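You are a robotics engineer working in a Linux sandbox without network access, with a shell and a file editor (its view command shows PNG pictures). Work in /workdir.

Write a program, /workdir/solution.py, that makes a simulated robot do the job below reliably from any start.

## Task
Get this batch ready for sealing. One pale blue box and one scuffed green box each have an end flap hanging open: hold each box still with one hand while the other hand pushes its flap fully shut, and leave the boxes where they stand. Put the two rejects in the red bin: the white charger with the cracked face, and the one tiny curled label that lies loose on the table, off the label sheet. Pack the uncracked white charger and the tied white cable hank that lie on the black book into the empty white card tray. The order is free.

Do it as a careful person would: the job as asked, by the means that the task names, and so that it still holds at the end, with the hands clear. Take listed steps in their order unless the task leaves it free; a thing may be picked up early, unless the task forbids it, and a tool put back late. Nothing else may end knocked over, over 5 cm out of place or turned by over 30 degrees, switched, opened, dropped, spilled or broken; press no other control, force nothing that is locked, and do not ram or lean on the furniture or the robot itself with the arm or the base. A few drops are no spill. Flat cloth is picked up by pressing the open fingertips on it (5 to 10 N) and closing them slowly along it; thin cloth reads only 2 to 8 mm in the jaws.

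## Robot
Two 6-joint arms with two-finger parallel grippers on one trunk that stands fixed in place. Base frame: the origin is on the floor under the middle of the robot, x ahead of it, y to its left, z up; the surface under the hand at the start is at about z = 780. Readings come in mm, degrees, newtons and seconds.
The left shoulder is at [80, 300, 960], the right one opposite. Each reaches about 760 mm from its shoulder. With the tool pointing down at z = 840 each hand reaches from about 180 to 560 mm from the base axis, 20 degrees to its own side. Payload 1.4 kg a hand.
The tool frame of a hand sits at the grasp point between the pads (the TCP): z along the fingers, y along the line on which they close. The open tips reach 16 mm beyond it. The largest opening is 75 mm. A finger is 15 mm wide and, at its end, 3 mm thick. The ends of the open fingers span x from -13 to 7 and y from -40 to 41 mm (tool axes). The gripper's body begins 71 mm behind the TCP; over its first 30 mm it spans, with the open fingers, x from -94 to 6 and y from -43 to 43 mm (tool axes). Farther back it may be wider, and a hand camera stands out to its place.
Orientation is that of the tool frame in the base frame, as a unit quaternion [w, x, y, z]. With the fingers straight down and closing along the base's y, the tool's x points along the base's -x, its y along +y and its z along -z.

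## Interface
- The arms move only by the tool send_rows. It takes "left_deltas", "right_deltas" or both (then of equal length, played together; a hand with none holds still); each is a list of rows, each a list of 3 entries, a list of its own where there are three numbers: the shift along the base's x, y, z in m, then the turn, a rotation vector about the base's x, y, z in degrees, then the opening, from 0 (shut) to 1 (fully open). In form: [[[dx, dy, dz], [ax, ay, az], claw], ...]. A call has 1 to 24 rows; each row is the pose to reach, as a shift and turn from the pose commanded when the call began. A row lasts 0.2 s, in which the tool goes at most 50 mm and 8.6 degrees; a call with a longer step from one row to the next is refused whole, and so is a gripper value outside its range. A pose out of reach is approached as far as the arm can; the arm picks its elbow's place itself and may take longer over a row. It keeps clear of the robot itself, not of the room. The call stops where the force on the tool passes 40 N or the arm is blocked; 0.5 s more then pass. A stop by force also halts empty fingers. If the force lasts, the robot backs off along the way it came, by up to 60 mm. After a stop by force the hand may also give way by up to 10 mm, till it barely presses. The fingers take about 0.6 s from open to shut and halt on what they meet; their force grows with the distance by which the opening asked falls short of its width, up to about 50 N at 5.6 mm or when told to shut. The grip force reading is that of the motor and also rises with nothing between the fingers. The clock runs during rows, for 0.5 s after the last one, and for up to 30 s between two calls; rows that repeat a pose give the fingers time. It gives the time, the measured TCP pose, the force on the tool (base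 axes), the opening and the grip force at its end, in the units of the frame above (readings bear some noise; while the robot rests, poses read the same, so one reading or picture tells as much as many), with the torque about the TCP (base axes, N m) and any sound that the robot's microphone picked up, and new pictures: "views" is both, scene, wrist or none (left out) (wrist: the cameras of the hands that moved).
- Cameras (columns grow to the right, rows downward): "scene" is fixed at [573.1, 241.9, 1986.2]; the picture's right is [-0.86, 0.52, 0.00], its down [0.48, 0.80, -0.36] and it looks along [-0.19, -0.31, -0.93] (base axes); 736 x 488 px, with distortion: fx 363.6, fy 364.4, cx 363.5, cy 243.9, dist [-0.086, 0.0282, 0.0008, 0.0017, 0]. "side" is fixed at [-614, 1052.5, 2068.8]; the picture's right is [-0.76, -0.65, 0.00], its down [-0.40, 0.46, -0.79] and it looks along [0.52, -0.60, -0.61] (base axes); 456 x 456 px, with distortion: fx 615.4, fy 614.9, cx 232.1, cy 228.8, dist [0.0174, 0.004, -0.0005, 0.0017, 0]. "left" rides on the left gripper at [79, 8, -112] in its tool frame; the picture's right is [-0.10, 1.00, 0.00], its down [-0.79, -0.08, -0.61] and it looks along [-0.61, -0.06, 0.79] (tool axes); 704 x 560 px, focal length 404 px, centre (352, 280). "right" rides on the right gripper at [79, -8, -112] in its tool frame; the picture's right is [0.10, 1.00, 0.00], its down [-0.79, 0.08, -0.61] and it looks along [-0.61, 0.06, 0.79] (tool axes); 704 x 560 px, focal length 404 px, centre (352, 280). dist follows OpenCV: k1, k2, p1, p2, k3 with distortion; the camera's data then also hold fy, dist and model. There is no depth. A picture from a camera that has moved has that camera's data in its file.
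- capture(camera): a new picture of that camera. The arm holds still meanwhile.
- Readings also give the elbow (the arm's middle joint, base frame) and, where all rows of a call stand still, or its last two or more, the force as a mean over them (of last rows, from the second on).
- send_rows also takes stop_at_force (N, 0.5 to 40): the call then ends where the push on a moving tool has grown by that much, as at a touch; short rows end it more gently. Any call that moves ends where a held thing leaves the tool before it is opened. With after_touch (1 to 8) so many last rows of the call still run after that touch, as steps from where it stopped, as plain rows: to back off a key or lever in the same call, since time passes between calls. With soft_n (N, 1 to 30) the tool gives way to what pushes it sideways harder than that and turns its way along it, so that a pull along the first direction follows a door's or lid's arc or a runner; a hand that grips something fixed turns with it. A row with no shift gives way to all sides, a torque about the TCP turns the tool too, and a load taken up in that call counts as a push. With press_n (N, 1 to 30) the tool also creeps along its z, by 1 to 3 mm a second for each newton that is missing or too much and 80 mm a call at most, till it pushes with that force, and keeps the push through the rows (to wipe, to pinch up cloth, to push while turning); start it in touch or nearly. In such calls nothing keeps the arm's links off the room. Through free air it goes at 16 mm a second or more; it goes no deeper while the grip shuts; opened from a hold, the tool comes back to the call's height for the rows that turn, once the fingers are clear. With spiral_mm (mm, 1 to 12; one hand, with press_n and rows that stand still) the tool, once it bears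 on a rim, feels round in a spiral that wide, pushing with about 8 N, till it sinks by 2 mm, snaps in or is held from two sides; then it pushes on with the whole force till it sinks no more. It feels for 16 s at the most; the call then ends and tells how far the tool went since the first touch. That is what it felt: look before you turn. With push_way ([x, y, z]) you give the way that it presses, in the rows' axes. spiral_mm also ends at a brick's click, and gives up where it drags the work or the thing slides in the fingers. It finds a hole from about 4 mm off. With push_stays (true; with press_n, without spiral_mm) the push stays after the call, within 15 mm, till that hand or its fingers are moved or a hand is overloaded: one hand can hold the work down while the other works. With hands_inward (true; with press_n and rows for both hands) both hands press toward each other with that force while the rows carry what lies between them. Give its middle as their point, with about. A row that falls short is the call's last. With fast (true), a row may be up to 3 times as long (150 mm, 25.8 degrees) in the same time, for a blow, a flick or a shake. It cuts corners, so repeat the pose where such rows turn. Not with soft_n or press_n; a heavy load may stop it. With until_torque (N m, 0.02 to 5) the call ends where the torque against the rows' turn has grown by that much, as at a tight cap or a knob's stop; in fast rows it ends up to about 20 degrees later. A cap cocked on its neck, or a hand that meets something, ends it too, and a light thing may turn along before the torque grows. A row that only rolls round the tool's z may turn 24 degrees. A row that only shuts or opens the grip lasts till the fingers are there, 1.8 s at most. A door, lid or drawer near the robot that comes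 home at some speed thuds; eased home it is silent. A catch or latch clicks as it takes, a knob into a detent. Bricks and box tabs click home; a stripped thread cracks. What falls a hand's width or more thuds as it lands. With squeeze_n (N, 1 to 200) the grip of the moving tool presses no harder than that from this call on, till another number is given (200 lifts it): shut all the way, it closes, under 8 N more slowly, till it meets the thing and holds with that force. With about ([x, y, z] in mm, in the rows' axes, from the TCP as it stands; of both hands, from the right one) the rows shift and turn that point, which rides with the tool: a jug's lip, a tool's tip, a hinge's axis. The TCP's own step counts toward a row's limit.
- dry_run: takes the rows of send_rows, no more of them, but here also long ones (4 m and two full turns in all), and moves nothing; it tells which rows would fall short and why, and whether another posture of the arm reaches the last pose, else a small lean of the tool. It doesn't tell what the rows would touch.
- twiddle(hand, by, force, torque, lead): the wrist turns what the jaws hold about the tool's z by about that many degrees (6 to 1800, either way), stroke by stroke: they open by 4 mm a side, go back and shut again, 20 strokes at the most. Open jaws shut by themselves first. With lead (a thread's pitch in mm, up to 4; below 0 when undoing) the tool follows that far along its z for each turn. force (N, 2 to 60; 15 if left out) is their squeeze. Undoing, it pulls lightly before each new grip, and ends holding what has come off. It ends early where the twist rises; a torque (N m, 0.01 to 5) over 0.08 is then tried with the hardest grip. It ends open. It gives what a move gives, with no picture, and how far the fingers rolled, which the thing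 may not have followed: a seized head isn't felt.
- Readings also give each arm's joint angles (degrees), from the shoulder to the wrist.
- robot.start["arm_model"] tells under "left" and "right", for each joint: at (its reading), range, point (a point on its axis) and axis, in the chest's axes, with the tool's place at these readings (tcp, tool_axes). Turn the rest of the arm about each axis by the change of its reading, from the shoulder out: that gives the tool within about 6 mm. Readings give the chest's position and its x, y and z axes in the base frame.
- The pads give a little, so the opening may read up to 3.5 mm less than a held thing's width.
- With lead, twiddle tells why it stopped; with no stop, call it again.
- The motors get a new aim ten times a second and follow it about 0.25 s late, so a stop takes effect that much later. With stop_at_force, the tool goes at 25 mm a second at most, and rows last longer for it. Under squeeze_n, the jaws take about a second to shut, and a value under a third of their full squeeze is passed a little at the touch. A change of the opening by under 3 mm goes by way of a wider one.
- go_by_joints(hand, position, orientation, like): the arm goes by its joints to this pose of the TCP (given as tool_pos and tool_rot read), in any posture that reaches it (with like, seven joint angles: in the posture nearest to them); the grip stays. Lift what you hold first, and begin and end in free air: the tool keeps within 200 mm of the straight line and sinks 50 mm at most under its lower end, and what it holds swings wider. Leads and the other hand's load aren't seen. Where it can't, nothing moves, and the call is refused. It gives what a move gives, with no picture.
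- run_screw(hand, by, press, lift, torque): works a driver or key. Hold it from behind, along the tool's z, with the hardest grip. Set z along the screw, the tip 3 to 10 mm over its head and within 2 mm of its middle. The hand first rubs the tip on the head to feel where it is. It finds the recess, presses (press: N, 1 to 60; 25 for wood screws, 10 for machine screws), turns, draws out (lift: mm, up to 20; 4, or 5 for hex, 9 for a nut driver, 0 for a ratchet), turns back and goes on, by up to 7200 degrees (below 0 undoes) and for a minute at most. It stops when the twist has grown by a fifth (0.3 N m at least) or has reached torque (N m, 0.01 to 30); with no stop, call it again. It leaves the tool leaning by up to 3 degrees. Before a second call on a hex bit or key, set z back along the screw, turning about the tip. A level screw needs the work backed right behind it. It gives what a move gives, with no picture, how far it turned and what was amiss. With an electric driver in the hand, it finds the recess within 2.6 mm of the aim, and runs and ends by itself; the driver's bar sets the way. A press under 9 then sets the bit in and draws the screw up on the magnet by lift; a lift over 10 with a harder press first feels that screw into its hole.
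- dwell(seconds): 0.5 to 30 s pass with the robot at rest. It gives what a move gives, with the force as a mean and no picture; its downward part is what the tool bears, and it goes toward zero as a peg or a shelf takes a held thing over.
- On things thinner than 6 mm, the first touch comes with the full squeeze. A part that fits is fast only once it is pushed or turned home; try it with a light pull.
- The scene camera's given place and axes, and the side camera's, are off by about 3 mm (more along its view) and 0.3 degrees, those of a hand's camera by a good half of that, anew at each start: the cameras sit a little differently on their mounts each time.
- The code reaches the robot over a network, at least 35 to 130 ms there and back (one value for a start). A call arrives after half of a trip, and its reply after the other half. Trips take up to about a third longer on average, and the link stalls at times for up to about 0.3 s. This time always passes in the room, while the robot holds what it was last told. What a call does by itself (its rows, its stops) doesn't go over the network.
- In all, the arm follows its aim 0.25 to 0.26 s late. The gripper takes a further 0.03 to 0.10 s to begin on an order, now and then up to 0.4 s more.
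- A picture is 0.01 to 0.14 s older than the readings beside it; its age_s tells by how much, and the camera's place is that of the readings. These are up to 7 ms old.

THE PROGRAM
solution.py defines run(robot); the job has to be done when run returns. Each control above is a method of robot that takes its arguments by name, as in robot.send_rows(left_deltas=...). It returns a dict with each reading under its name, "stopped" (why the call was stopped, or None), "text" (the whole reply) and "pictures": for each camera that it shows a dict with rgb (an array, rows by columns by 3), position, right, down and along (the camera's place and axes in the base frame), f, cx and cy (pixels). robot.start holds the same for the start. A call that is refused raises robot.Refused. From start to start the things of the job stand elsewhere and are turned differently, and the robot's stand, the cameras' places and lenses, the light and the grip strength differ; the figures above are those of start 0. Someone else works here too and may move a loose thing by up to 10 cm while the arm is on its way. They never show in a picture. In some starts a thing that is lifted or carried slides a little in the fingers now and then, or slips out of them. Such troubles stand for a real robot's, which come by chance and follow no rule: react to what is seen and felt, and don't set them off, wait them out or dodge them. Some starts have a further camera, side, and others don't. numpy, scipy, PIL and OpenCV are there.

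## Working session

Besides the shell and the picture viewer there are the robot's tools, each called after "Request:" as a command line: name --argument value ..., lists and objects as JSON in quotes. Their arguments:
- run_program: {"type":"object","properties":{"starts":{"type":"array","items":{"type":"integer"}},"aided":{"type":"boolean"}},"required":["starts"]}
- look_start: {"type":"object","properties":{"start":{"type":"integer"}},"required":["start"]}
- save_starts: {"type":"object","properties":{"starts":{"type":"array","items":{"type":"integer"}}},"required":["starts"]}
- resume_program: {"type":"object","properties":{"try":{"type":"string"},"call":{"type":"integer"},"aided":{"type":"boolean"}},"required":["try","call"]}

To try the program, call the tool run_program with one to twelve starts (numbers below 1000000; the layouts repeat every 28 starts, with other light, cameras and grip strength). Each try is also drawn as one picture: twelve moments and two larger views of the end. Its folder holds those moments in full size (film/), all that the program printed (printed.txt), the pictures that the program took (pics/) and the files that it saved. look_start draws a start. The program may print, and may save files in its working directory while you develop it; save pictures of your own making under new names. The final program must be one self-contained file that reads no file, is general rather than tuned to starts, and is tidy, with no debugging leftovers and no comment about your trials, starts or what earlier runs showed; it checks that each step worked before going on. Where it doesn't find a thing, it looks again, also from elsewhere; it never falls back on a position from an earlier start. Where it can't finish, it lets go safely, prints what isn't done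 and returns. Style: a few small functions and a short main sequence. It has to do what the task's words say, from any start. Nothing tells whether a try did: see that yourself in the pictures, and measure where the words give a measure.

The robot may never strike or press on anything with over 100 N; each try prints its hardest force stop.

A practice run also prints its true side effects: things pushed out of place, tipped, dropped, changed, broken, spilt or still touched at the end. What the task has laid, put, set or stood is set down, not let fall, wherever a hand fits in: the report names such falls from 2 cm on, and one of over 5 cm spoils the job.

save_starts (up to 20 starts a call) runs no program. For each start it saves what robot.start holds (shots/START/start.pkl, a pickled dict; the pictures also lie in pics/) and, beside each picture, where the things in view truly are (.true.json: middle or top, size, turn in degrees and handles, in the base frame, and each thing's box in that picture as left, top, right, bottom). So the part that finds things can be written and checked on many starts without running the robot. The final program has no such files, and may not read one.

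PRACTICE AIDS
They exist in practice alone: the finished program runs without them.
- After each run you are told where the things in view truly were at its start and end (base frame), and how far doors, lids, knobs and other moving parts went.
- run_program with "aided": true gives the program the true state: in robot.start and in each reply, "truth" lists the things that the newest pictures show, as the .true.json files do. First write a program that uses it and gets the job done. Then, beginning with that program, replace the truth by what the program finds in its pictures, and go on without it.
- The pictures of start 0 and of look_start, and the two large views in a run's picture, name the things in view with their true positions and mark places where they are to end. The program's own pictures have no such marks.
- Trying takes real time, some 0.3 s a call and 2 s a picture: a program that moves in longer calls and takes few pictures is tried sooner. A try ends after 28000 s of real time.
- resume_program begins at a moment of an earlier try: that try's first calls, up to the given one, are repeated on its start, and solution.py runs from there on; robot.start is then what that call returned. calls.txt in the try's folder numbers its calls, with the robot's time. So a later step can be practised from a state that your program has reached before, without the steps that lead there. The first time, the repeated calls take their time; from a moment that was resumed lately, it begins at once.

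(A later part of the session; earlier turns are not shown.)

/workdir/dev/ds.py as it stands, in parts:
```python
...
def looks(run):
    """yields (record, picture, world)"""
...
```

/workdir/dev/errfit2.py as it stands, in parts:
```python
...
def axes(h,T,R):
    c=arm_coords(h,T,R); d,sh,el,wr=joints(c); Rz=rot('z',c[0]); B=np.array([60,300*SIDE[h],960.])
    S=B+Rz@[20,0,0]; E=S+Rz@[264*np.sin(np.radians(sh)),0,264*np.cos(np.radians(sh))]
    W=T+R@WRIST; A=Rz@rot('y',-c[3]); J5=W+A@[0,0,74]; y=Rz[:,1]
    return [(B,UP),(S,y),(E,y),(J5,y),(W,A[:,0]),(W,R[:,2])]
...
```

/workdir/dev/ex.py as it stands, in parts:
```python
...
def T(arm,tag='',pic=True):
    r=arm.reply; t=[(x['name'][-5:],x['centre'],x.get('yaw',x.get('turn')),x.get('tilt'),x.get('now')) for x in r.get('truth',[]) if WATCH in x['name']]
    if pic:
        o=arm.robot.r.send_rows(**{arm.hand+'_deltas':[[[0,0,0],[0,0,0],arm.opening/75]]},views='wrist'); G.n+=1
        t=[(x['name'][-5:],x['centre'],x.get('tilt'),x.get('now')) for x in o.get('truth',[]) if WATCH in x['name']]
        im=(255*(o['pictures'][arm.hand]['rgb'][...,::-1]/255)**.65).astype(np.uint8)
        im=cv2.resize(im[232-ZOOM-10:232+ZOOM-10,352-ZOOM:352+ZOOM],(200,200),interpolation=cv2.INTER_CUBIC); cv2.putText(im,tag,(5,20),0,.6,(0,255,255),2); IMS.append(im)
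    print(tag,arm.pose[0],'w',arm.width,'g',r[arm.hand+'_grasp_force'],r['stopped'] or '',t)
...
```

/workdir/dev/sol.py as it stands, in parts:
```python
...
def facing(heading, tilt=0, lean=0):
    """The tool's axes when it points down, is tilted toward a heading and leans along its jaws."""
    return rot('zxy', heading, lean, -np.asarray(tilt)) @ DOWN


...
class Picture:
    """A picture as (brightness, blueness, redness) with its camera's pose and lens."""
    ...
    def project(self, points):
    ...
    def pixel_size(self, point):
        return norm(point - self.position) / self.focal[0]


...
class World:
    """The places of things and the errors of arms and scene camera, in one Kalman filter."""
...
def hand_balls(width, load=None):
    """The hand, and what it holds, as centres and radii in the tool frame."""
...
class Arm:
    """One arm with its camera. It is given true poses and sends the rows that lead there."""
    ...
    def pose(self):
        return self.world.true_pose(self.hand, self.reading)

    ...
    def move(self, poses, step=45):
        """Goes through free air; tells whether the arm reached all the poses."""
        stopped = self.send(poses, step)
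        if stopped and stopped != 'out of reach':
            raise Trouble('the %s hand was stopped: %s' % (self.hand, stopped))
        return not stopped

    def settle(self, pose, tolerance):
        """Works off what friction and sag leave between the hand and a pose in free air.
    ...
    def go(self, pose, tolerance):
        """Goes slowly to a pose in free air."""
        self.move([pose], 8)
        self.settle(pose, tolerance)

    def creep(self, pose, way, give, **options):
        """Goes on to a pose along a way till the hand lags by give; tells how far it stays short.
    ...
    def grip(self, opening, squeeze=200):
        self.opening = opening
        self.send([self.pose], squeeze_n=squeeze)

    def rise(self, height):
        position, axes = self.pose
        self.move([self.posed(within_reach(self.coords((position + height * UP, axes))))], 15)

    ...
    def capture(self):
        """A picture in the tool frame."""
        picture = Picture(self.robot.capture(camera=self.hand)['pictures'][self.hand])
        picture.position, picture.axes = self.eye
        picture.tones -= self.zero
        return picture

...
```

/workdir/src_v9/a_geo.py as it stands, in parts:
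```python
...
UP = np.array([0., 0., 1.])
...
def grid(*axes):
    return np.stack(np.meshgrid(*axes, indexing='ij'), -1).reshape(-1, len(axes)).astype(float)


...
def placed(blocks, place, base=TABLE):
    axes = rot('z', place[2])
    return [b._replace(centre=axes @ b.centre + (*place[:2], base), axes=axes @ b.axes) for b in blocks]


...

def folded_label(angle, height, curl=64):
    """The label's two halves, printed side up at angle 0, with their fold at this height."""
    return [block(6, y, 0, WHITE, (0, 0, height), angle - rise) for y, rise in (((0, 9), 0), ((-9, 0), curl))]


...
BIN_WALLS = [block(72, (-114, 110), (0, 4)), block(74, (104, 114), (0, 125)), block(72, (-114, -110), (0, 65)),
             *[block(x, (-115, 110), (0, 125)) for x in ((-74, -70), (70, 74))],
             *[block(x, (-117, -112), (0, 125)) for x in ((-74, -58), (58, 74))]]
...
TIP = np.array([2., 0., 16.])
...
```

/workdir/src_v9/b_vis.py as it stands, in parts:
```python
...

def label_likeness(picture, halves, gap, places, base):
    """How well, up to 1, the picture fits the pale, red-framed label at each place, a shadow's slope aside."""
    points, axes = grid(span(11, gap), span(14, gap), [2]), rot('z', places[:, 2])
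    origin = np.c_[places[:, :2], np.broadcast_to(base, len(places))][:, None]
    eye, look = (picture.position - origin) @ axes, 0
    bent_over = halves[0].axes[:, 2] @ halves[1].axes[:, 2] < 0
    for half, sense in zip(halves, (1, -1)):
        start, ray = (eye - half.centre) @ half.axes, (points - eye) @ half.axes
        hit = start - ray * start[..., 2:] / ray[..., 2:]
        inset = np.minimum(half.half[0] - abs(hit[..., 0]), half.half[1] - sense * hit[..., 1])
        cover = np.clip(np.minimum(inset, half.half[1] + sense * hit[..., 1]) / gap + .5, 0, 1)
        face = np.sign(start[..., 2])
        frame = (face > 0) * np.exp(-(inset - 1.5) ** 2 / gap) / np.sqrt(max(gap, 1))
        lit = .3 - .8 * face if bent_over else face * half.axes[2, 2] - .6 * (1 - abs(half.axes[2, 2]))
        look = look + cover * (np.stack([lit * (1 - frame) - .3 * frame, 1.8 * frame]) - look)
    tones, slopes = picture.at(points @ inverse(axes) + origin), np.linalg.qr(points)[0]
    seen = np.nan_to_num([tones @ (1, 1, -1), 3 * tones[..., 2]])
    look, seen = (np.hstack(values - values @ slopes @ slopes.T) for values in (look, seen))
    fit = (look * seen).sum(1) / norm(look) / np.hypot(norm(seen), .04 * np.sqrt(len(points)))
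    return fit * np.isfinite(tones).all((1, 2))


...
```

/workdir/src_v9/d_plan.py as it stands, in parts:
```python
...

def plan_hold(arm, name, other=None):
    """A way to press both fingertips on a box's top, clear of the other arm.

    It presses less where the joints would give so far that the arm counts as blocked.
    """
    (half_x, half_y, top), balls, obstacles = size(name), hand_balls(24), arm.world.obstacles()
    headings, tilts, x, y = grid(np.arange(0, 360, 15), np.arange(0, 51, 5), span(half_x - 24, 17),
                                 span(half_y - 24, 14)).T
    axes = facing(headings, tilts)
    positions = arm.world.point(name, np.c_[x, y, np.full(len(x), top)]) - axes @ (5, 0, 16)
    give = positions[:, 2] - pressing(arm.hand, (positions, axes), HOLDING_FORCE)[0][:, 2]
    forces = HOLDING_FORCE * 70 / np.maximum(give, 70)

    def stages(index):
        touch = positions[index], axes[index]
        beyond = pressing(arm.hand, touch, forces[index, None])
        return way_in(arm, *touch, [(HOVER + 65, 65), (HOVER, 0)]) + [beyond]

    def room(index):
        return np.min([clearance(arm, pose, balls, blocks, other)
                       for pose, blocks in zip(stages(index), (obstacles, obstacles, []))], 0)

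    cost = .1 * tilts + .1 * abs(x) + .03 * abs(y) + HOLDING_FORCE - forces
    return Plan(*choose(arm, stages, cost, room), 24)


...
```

```bash
cd /workdir/dev; cat > t2.py <<'E'
from ds import *
ims=[]
for l,get in looks('071_start178'):
    if l['n'] in (184,187):
        p,W=get(); im=(255*(p.rgb[...,::-1]/255)**.6).astype(np.uint8).copy()
        for pl,col in ((W.places['bin'],(0,255,0)),(np.array([528,-414,-127.]),(255,255,0))):
            for b in placed(BIN_WALLS[1:],pl):
                c=grid((-1,1),(-1,1),[1])[[0,1,3,2]]*b.half@b.axes.T+b.centre
                pts=np.concatenate([np.linspace(c[i],c[(i+1)%4],30) for i in range(4)]); ok=(pts-p.position)@p.axes[:,2]>20
                for u in p.project(pts[ok]): cv2.circle(im,tuple(map(int,u)),1,col,-1)
        ims.append(im)
cv2.imwrite('/workdir/m.png',np.hstack(ims))
E
python3 t2.py; sed -n 114,120p ../src/a_geo.py
```

```text
PINS = block(10.5, 44, (12, 14))
ON_EDGE = block(12.8, 24.3, (.2, 48.5), WHITE)._replace(rounding=5)
BIN_WALLS = [block(72, (-114, 110), (0, 4)), block(74, (104, 114), (0, 125)), block(72, (-114, -110), (0, 65)),
             *[block(x, (-115, 110), (0, 125)) for x in ((-74, -70), (70, 74))],
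             *[block(x, (-117, -112), (0, 125)) for x in ((-74, -58), (58, 74))]]
SHAPES = {
    'blue box': [block(41.5, 66.5, (0, 61), BLUE)],
```

View /workdir/m.png

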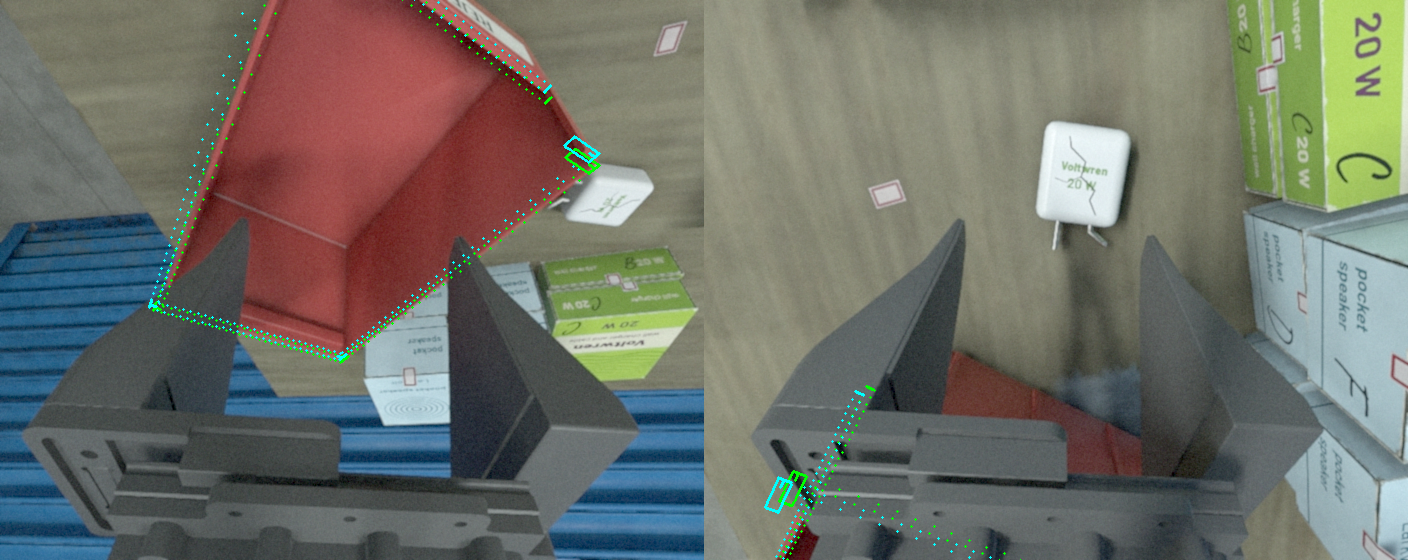

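```bash
cd /workdir/dev; python3 - <<'E'
s=open('t2.py').read()
s=s.replace("in (184,187)","in (187,193)").replace("for b in placed(BIN_WALLS[1:],pl):","for b in placed(BIN_WALLS[:1]+BIN_WALLS[3:5],pl):").replace("ims.append(im)","ims.append(im[200:])")
open('t2.py','w').write(s)
E
python3 t2.py
```

```text
(no output)
```

View /workdir/m.png

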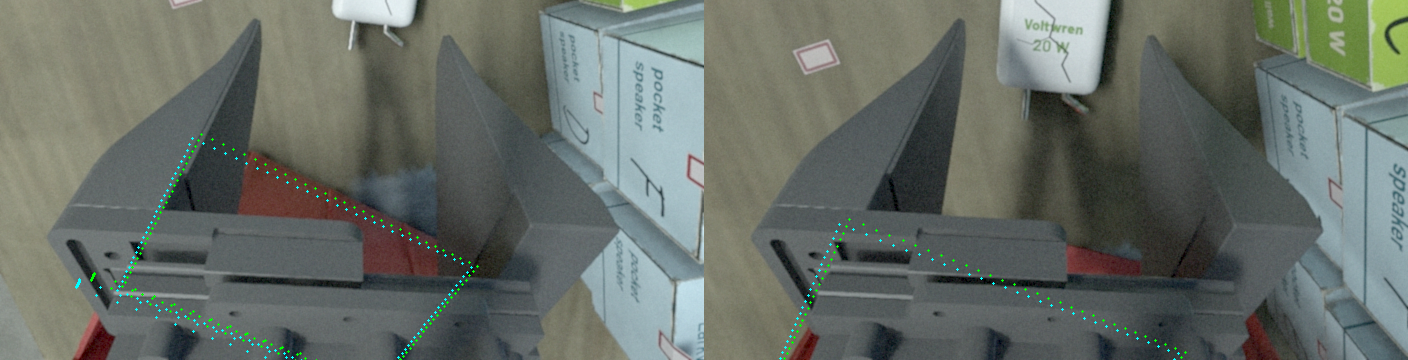

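```bash
cd /workdir/dev; cat sol.py > ../solution.py; cat >> ../solution.py <<'E'

def run(robot):
    world = World()
    arms = left, right = Arm(robot, world, 'left'), Arm(robot, world, 'right')
    left.other, right.other = right, left
    for a in arms: a.rise(95)
    right.opening = 66
    out = []
    left.move([(np.array([380., 200, 1010]), facing(-80, 45))]); left.settle((np.array([380., 200, 1010]), facing(-80, 45)), 5)
    for head in (0, 90, -30):
        goal = np.array([400., -110, 980]), facing(head, 0)
        right.move([goal]); right.settle(goal, 4)
        d = robot.capture(camera='left')['pictures']['left']; p = Picture(d)
        im = (255 * (d['rgb'][..., ::-1] / 255) ** .55).astype(np.uint8).copy(); im = cv2.resize(im, None, fx=2, fy=2, interpolation=cv2.INTER_CUBIC)
        raw = im.copy()
        c, r = hand_balls(66); P = c @ right.pose[1].T + right.pose[0]
        for u, rr, q in zip(p.project(P), r, P): cv2.circle(im, tuple(map(int, 2 * u)), max(1, int(2 * rr / p.pixel_size(q))), (0, 255, 0), 1)
        u = 2 * p.project(right.pose[0] + right.pose[1] @ (-40, 0, -80))
        out.append(np.vstack([cv2.getRectSubPix(i, (520, 500), tuple(map(float, u))) for i in (raw, im)]))
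    cv2.imwrite('x.png', np.hstack(out))
E
```

```text
(no output)
```

Request:
run_program --starts '[0]' --aided true

```text
start 0: the program ran to its end; ended at 20 s after 14 calls; force stops 0; side effects: none; picture: runs/072_start0/film.png
truly, at the start (base frame, mm): unsealed speaker box middle [470.0, -110.0, 811.0], turned -90.0 degrees; flap of the unsealed speaker box middle [379.0, -110.0, 801.0], turned to 51.4 degrees (shut 0.0, open 70.0); scuffed charger box middle [320.0, 60.0, 799.0], turned 0.0 degrees; flap of the scuffed charger box middle [320.0, -28.0, 802.0], turned to 47.6 degrees (shut 0.0, open 70.0); cracked wall charger middle [515.0, -309.0, 793.0], turned 35.0 degrees; curled stray label middle [380.0, -250.0, 780.0], turned -90.0 degrees; wall charger middle [469.0, 406.0, 806.0], turned 160.0 degrees; card tray inside top [490.0, 137.0, 782.0], turned -175.0 degrees; tied cable hank middle [422.0, 338.0, 801.0], turned -87.0 degrees; curled stray label end middle [374.0, -250.0, 784.0], turned to -64.0 degrees (shut 0.0, open 90.0); tally book middle [450.0, 370.0, 786.0], turned 0.0 degrees; rear flap of the scuffed charger box middle [320.0, 134.0, 796.0], turned to 0.0 degrees (shut 0.0, open 70.0); flap of the sealed speaker box marked f middle [608.0, -331.0, 874.0], turned to -0.0 degrees (shut 0.0, open 70.0); reject bin middle [381.0, -509.0, 842.0], turned 39.0 degrees; card tray middle [490.0, 137.0, 793.0], turned -175.0 degrees; pocket speaker middle [476.0, -110.0, 805.0], turned -90.0 degrees
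truly, at the end (base frame, mm): unsealed speaker box middle [470.0, -110.0, 811.0], turned -90.0 degrees; flap of the unsealed speaker box middle [379.0, -110.0, 801.0], turned to 51.4 degrees (shut 0.0, open 70.0); scuffed charger box middle [320.0, 60.0, 799.0], turned 0.0 degrees; flap of the scuffed charger box middle [320.0, -28.0, 802.0], turned to 47.6 degrees (shut 0.0, open 70.0); cracked wall charger middle [515.0, -309.0, 793.0], turned 35.0 degrees; reject bin top [381.0, -509.0, 784.0], turned 39.0 degrees; curled stray label middle [380.0, -250.0, 780.0], turned -90.0 degrees; wall charger middle [469.0, 406.0, 806.0], turned 160.0 degrees; card tray inside top [490.0, 137.0, 782.0], turned -175.0 degrees; tied cable hank middle [422.0, 338.0, 801.0], turned -87.0 degrees; pocket speaker middle [476.0, -110.0, 805.0], turned -90.0 degrees; rear flap of the scuffed charger box middle [320.0, 134.0, 796.0], turned to 0.0 degrees (shut 0.0, open 70.0); curled stray label end middle [374.0, -250.0, 784.0], turned to -64.0 degrees (shut 0.0, open 90.0); card tray middle [490.0, 137.0, 793.0], turned -175.0 degrees; seal label middle [598.0, -208.0, 820.0], turned -83.0 degrees; flap of the sealed charger box marked c middle [602.0, -221.0, 832.0], turned to 0.0 degrees (shut 0.0, open 70.0)
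truly, parts that move: flap of the unsealed speaker box turns from 0 (shut) to 70 (open) degrees: 51.4 at the start, 51.4 to 51.4 on the way, 51.4 at the end; flap of the scuffed charger box turns from 0 (shut) to 70 (open) degrees: 47.6 at the start, 47.6 to 47.6 on the way, 47.6 at the end; curled stray label end turns from 0 (shut) to 90 (open) degrees: -64 at the start, -64 to -64 on the way, -64 at the end; rear flap of the scuffed charger box turns from 0 (shut) to 70 (open) degrees: 0 at the start, 0 to 0 on the way, 0 at the end; flap of the sealed speaker box marked f turns from 0 (shut) to 70 (open) degrees: -0 at the start, -0 to -0 on the way, -0 at the end; flap of the sealed speaker box marked d turns from 0 (shut) to 70 (open) degrees: 0 at the start, 0 to 0 on the way, 0 at the end; flap of the sealed charger box marked c turns from 0 (shut) to 70 (open) degrees: 0 at the start, 0 to 0 on the way, 0 at the end; seal end of the loosely sealed speaker box turns from 0 (shut) to 90 (open) degrees: 22 at the start, 22 to 22 on the way, 22 at the end
```

View /workdir/runs/072_start0/x.png

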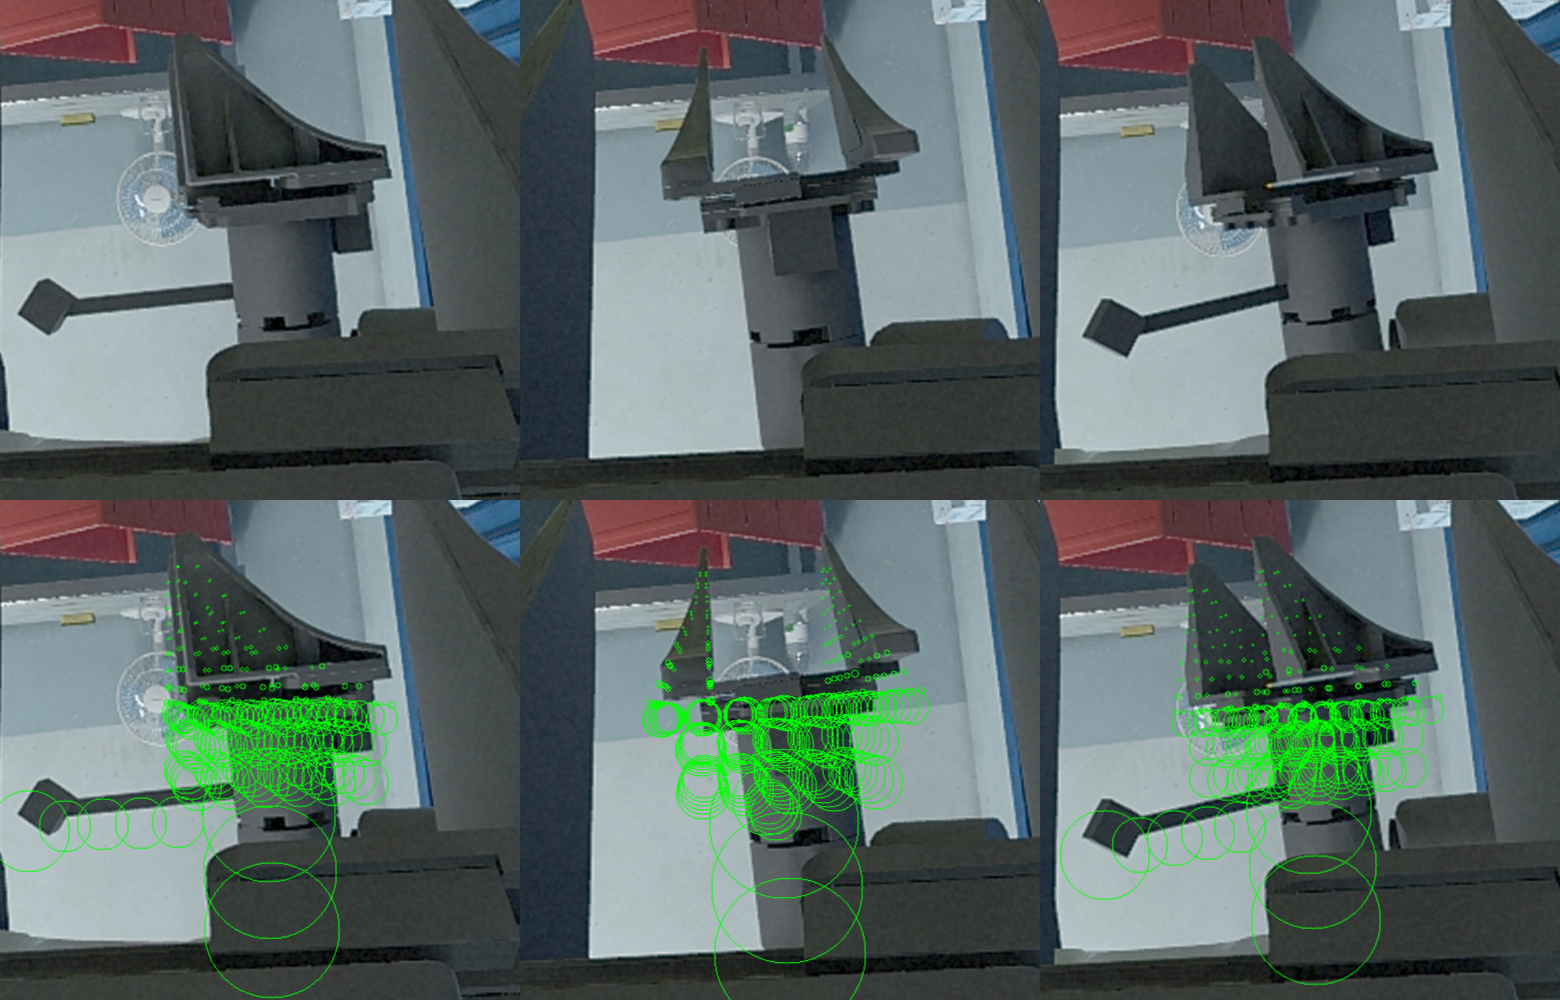

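```bash
cd /workdir/dev; python3 - <<'E'
s=open('/workdir/src/d_plan.py').read()
print(s[s.index('def plan_hold'):])
s=open('/workdir/src/a_geo.py').read()
print(s[s.index('def folded_label'):s.index('PINS =')])
s=open('/workdir/src/b_vis.py').read()
print(s[s.index('def label_likeness'):])
E
cat > b.py <<'E'
def body(robot, left, right, world):
    arm = right; p, R = arm.pose
    T(arm, 'start')
    R = facing(96, 0); mid = np.array([*MID, 780.]); g = mid - R @ TIP
    arm.grip(36); arm.go((g + 8 * UP, R), 1.5); T(arm, 'over')
    print('short', arm.creep((g - 4 * UP, R), -UP, GIVE)); T(arm, 'down'); print(arm.reply['right_ft_force'])
    for w in (24, 18, 10, 0):
        arm.grip(w); T(arm, 'w%d' % w)
    arm.go((g + 30 * UP, R), 6); T(arm, 'up')
MID, GIVE = (490, -199), 6
E
python3 ex.py 071_start178 110 b.py
```

```text
def plan_hold(arm, name, other=None):
    """A way to press both fingertips on a box's top, clear of the other arm.

    It presses less where the joints would give so far that the arm counts as blocked.
    """
    (half_x, half_y, top), balls, obstacles = size(name), hand_balls(24), arm.world.obstacles()
    headings, tilts, x, y = grid(np.arange(0, 360, 15), np.arange(0, 51, 5), span(half_x - 24, 17),
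                                 span(half_y - 24, 14)).T
    axes = facing(headings, tilts)
    positions = arm.world.point(name, np.c_[x, y, np.full(len(x), top)]) - axes @ (5, 0, 16)
    give = positions[:, 2] - pressing(arm.hand, (positions, axes), HOLDING_FORCE)[0][:, 2]
    forces = HOLDING_FORCE * 70 / np.maximum(give, 70)

    def stages(index):
        touch = positions[index], axes[index]
        beyond = pressing(arm.hand, touch, forces[index, None])
        return way_in(arm, *touch, [(HOVER + 65, 65), (HOVER, 0)]) + [beyond]

    def room(index):
        return np.min([clearance(arm, pose, balls, blocks, other)
                       for pose, blocks in zip(stages(index), (obstacles, obstacles, []))], 0)

    cost = .1 * tilts + .1 * abs(x) + .03 * abs(y) + HOLDING_FORCE - forces
    return Plan(*choose(arm, stages, cost, room), 24)


def plan_route(arm, goal, width):
    """The lowest way over everything from the present pose to a goal, in steps of one row."""
    hand, balls, obstacles = arm.hand, hand_balls(width, arm.load), arm.world.obstacles()
    other = swept(arm.other, [arm.other.pose], arm.other.width)
    ends = np.array([arm.coords(arm.pose), arm.coords(goal)])
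    cramped = min(clearance(arm, arm.posed(ends[:1]), balls, obstacles, other)[0], 0)
    best, widest = None, -np.inf
    for radius, level in itertools.product((np.inf, 260), (0, 40, 80, 130, 190)):
        over = ends.copy()
        over[:, 1] = np.minimum(ends[:, 1], radius)
        over[:, 2] = np.maximum(ends[:, 2], max(ends[:, 2].min() + level, min(ends[:, 2].max(), 150)))
        turns = [ends[0], *within_reach(over), ends[1]]
        coords = np.concatenate([rows_between(hand, a, b) for a, b in zip(turns, turns[1:])] + [ends[1:]])
        positions, axes = arm.posed(coords)
        wanted = np.minimum(norm(positions - arm.pose[0]) / 4 + cramped, norm(positions - goal[0]) / 4)
        room = (clearance(arm, (positions, axes), balls, obstacles, other) - np.minimum(wanted - 4, 22)).min()
        room = min(room, slack(coords).min() - min(slack(ends).min(), 4) + 3)
        if room > widest:
            best, widest = (positions, axes), room
        if room > 0:
            break
    if widest < -12:
        raise Trouble('the %s hand finds no free way' % hand)
    return best


def rows_between(hand, a, b):
    positions, axes = arm_pose(hand, np.linspace(a, b, 41))
    steps = max(norm(np.diff(positions, axis=0)).max() / 32, norm(turn_between(axes[:-1], axes[1:])).max() / 6.5)
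    return np.linspace(a, b, int(np.ceil(40 * steps - 1e-6)) + 1)[1:]



def folded_label(angle, height, curl=64):
    """The label's two halves, printed side up at angle 0, with their fold at this height."""
    return [block(6, y, 0, WHITE, (0, 0, height), angle - rise) for y, rise in (((0, 9), 0), ((-9, 0), curl))]


CHARGER = block(22.8, 25.7, (.2, 25.8), WHITE)._replace(rounding=5)

def label_likeness(picture, halves, gap, places, base):
    """How well, up to 1, the picture fits the pale, red-framed label at each place, a shadow's slope aside."""
    points, axes = grid(span(11, gap), span(14, gap), [2]), rot('z', places[:, 2])
    origin = np.c_[places[:, :2], np.broadcast_to(base, len(places))][:, None]
    eye, look = (picture.position - origin) @ axes, 0
    bent_over = halves[0].axes[:, 2] @ halves[1].axes[:, 2] < 0
    for half, sense in zip(halves, (1, -1)):
        start, ray = (eye - half.centre) @ half.axes, (points - eye) @ half.axes
        hit = start - ray * start[..., 2:] / ray[..., 2:]
        inset = np.minimum(half.half[0] - abs(hit[..., 0]), half.half[1] - sense * hit[..., 1])
        cover = np.clip(np.minimum(inset, half.half[1] + sense * hit[..., 1]) / gap + .5, 0, 1)
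        face = np.sign(start[..., 2])
        frame = (face > 0) * np.exp(-(inset - 1.5) ** 2 / gap) / np.sqrt(max(gap, 1))
        lit = .3 - .8 * face if bent_over else face * half.axes[2, 2] - .6 * (1 - abs(half.axes[2, 2]))
        look = look + cover * (np.stack([lit * (1 - frame) - .3 * frame, 1.8 * frame]) - look)
    tones, slopes = picture.at(points @ inverse(axes) + origin), np.linalg.qr(points)[0]
    seen = np.nan_to_num([tones @ (1, 1, -1), 3 * tones[..., 2]])
    look, seen = (np.hstack(values - values @ slopes @ slopes.T) for values in (look, seen))
    fit = (look * seen).sum(1) / norm(look) / np.hypot(norm(seen), .04 * np.sqrt(len(points)))
    return fit * np.isfinite(tones).all((1, 2))


def climb(score, seeds, steps, rounds=3):
    """Moves each seed to its best neighbour a few times; gives seeds and scores, best first."""
    moves = grid(*[(0, -1, 1)] * len(steps)) * steps
    for _ in range(rounds):
        tried = seeds[:, None] + moves
        scores = score(tried.reshape(-1, len(steps))).reshape(len(seeds), -1)
        seeds = tried[np.arange(len(seeds)), scores.argmax(1)]
    order = np.argsort(-scores.max(1))
    return seeds[order], scores.max(1)[order]


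def around(place, reach, swing=180):
    """An area: the lowest and the highest x, y and yaw."""
    return np.r_[place, 0][:3] + np.outer((-1, 1), (reach, reach, swing))


def inside(area, places):
    return ((area[0] <= places) & (places <= area[1])).all(-1)


def ticks(area, *steps):
    """Evenly spaced values along each of an area's axes."""
    return [(low + high) / 2 + span((high - low) / 2, step) for low, high, step in zip(*area, steps)]


def spots(picture, name, area, base, step):
    """The likeliest middles of a thing in an area: where its colour stands out."""
    xs, ys = ticks(area, step, step)
    points = grid(xs, ys, [0])
    points[:, 2] = base(points) + size(name)[2] / 2
    colour, tones = np.array(SHAPES[name][0].colour), picture.at(points)
    tone = np.tanh(3 * tones @ colour[0] * match(tones, colour)).reshape(len(xs), len(ys))
    shown = np.isfinite(tone)

    def blurred(width):
        weight = gaussian_filter(shown.astype(float), width / step)
        return gaussian_filter(np.nan_to_num(tone), width / step) / np.maximum(weight, .05)

    width = np.sqrt(size(name)[:2].prod())
    return points[np.argsort((blurred(1.5 * width) - blurred(.5 * width)).ravel()), :2]


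def locate(picture, name, area, base, flap_angle, allowed):
    """The best place for a thing in an area, and its likeness there."""
    blocks, radius = shape(name, flap_angle), norm(size(name)[:2])
    finest = picture.pixel_size(np.r_[area.mean(0)[:2], TABLE])
    gap = max(np.sqrt(size(name)[:2].min()) * .9, finest)

    def scorer(gap):
        fit = (partial(label_likeness, picture, blocks, gap) if 'label' in name
               else partial(likeness, picture, probes(blocks, gap)))
        return lambda places: np.where(inside(area, places), fit(places, base(places)), -1)

    middles = spots(picture, name, area, base, gap)
    middles = middles[allowed(middles)][:3000 if name == 'hank' else 400 if 'label' in name else 600]
    yaws = ticks(area, gap, gap, np.degrees(1.5 * gap / radius))[2]
    yaws = yaws[(yaws < yaws[0] + 180) | (name in ONE_WAY)]
    places = np.c_[np.repeat(middles, len(yaws), 0), np.tile(yaws, len(middles))]
    if not len(places):
        return area.mean(0), 0
    scores = np.concatenate(list(map(scorer(gap), np.array_split(places, len(places) // 2000 + 1))))
    seeds = places[np.argsort(-scores)[:300]]
    for count, part in ((100, .6), (30, .35), (8, .2), (1, .1)):
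        steps = np.array([1, 1, np.degrees(1 / radius)]) * gap * part * .7
        seeds, scores = climb(scorer(max(gap * part, finest)), seeds, steps)
        distinct = np.sort(np.unique((seeds / (gap, gap, 30)).round(), axis=0, return_index=True)[1])
        seeds, scores = seeds[distinct[:count]], scores[distinct[:count]]
    return seeds[0], scores[0]


def locate_bin(picture, area):
    """The place in an area at which the bin's walls cover just what is red, and how well they do."""
    xs, ys = ticks(area + [[-300], [300]], 4, 4)
    points = grid(xs, ys, [TABLE + 60])
    red = np.nan_to_num(np.clip((picture.at(points)[:, 2] - .3) * 8, -1, 1))
    walls = np.array([b.centre + b.half * grid(*[(-1, 1)] * 3) for b in BIN_WALLS])

    def cover(place):
        rays = walls @ rot('z', place[2]).T + (*place[:2], TABLE) - picture.position
        cast = picture.position + rays * (TABLE + 60 - picture.position[2]) / np.minimum(rays[..., 2:], -5)
        mask = np.zeros((len(xs), len(ys)), np.uint8)
        for wall in ((cast - points[0])[..., 1::-1] * 4).astype(np.int32, order='C'):
            cv2.fillConvexPoly(mask, cv2.convexHull(wall), 1, shift=4)
        return red[mask.ravel() > 0].sum() / max(red[red > 0].sum(), 1000)

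    def score(places):
        return np.array([cover(place) if inside(area, place) else -1 for place in places])

    x, y = np.median(points[red == red.max(), :2], 0)
    seeds = np.unique(np.clip(grid(x + span(50, 50), y + span(50, 50), ticks(area, 4, 4, 20)[2]), *area), axis=0)
    seeds = seeds[np.argsort(-score(seeds))]
    for step, count in ((16, 12), (8, 6), (4, 3), (2, 2)):
        seeds, scores = climb(score, seeds[:count], np.array([1, 1, .5]) * step)
    return seeds[0], scores[0]


def specks(picture, area):
    """Small pale spots on bare table, the clearest first."""
    points = grid(*ticks(area, 2, 2), [TABLE + 2])
    pale = np.nan_to_num(picture.at(points) @ (1, 1, 1))
    points, pale = points[pale > .1], pale[pale > .1]
    for offset in apply(rot('z', np.arange(0, 360, 30)), (16, 0, 0)):
        around = np.nan_to_num(picture.at(points + offset), nan=1)
        keep = (pale - around @ (1, 1, 1) > .15) & (norm(around[:, 1:]) < .13)
        points, pale = points[keep], pale[keep]
    found = []
    for point in points[np.argsort(-pale), :2]:
        if all(norm(point - other) > 20 for other in found):
            found.append(point)
    return found
```

Request:
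resume_program --try "071_start178" --call 110 --aided true

```text
start 178: the program ran to its end; ended at 286 s after 20 calls; force stops 0; side effects: none; picture: runs/073_start178/film.png
truly, at the start (base frame, mm): unsealed speaker box middle [570.0, -60.0, 811.0], turned -90.0 degrees; flap of the unsealed speaker box middle [479.0, -60.0, 801.0], turned to 51.4 degrees (shut 0.0, open 70.0); scuffed charger box middle [420.0, 110.0, 799.0], turned 0.0 degrees; flap of the scuffed charger box middle [420.0, 22.0, 802.0], turned to 47.6 degrees (shut 0.0, open 70.0); cracked wall charger middle [602.0, -213.0, 793.0], turned -15.0 degrees; reject bin top [528.0, -414.0, 784.0], turned -127.0 degrees; wall charger middle [512.0, 416.0, 806.0], turned -76.0 degrees; card tray inside top [572.0, 147.0, 782.0], turned -77.0 degrees; tied cable hank middle [603.0, 352.0, 801.0], turned -3.0 degrees; rear flap of the scuffed charger box middle [420.0, 184.0, 796.0], turned to 0.0 degrees (shut 0.0, open 70.0); reject bin middle [528.0, -414.0, 842.0], turned -127.0 degrees; tally book middle [550.0, 420.0, 786.0], turned 0.0 degrees; card tray middle [420.0, 110.0, 796.0], turned 0.0 degrees; card tray middle [572.0, 147.0, 793.0], turned -77.0 degrees; pocket speaker middle [576.0, -60.0, 805.0], turned -90.0 degrees; flap of the sealed speaker box marked d middle [709.0, -280.0, 812.0], turned to 0.0 degrees (shut 0.0, open 70.0)
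truly, at the end (base frame, mm): unsealed speaker box middle [570.0, -60.0, 811.0], turned -90.0 degrees; flap of the unsealed speaker box middle [479.0, -60.0, 801.0], turned to 51.4 degrees (shut 0.0, open 70.0); scuffed charger box middle [420.0, 110.0, 799.0], turned 0.0 degrees; flap of the scuffed charger box middle [420.0, 22.0, 802.0], turned to 47.6 degrees (shut 0.0, open 70.0); cracked wall charger middle [602.0, -213.0, 793.0], turned -15.0 degrees; reject bin top [528.0, -414.0, 784.0], turned -127.0 degrees; curled stray label middle [493.0, -200.0, 780.0], turned -82.0 degrees; wall charger middle [512.0, 416.0, 806.0], turned -76.0 degrees; card tray inside top [572.0, 147.0, 782.0], turned -77.0 degrees; tied cable hank middle [603.0, 352.0, 801.0], turned -3.0 degrees; curled stray label end middle [484.0, -201.0, 781.0], turned to -6.1 degrees (shut 0.0, open 90.0); reject bin middle [528.0, -414.0, 842.0], turned -127.0 degrees; sealed charger box marked b middle [772.0, -160.0, 798.0], turned 97.0 degrees; sealed charger box marked c middle [775.0, -163.0, 833.0], turned -84.0 degrees; sealed speaker box marked d middle [774.0, -272.0, 811.0], turned -83.0 degrees; sealed speaker box marked f middle [773.0, -276.0, 872.0], turned -86.0 degrees
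truly, parts that move: flap of the unsealed speaker box turns from 0 (shut) to 70 (open) degrees: 51.4 at the start, 51.4 to 51.4 on the way, 51.4 at the end; flap of the scuffed charger box turns from 0 (shut) to 70 (open) degrees: 47.6 at the start, 47.6 to 47.6 on the way, 47.6 at the end; rear flap of the scuffed charger box turns from 0 (shut) to 70 (open) degrees: 0 at the start, 0 to 0 on the way, 0 at the end; flap of the sealed speaker box marked d turns from 0 (shut) to 70 (open) degrees: 0 at the start, 0 to 0 on the way, 0 at the end; flap of the sealed charger box marked b turns from 0 (shut) to 70 (open) degrees: 0 at the start, 0 to 0 on the way, 0 at the end; end of the label in the first column of the second turns from 0 (shut) to 90 (open) degrees: 0 at the start, 0 to 0 on the way, 0 at the end; end of the label in the second column of the first turns from 0 (shut) to 90 (open) degrees: -0 at the start, -0 to -0 on the way, -0 at the end; second strip of backing paper turns from 0 (shut) to 100 (open) degrees: -4 at the start, -4 to -4 on the way, -4 at the end
start [ 493.3 -196.4  826.1] w 32.2 g 0.0  [('label', [493.0, -200.0, 780.0], 0, None), ('l end', [484.0, -201.0, 781.0], None, -6.1)]
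over [ 490.  -196.6  803.2] w 36.1 g 0.0  [('label', [493.0, -200.0, 780.0], 0, None), ('l end', [484.0, -201.0, 781.0], None, -6.1)]
short 9.584259755638527
down [ 496.1 -195.   801.6] w 36.1 g 0.1  [('label', [493.0, -200.0, 780.0], 0, None), ('l end', [484.0, -201.0, 781.0], None, -6.1)]
[-0.4, 0.5, 0.1]
w24 [ 495.7 -194.6  801.7] w 24.1 g 0.0  [('label', [493.0, -200.0, 780.0], 0, None), ('l end', [484.0, -201.0, 781.0], None, -6.1)]
w18 [ 495.7 -194.6  801.6] w 18.2 g 0.1  [('label', [493.0, -200.0, 780.0], 0, None), ('l end', [484.0, -201.0, 781.0], None, -6.1)]
w10 [ 495.6 -194.7  801.6] w 10.1 g 0.1  [('label', [493.0, -200.0, 780.0], 0, None), ('l end', [484.0, -201.0, 781.0], None, -6.1)]
w0 [ 495.6 -194.7  801.5] w 0.0 g 45.3  [('label', [493.0, -200.0, 780.0], 0, None), ('l end', [484.0, -201.0, 781.0], None, -6.1)]
up [ 491.7 -196.2  826.7] w 0.0 g 45.0  [('label', [493.0, -200.0, 780.0], 0, None), ('l end', [484.0, -201.0, 781.0], None, -6.1)]
```

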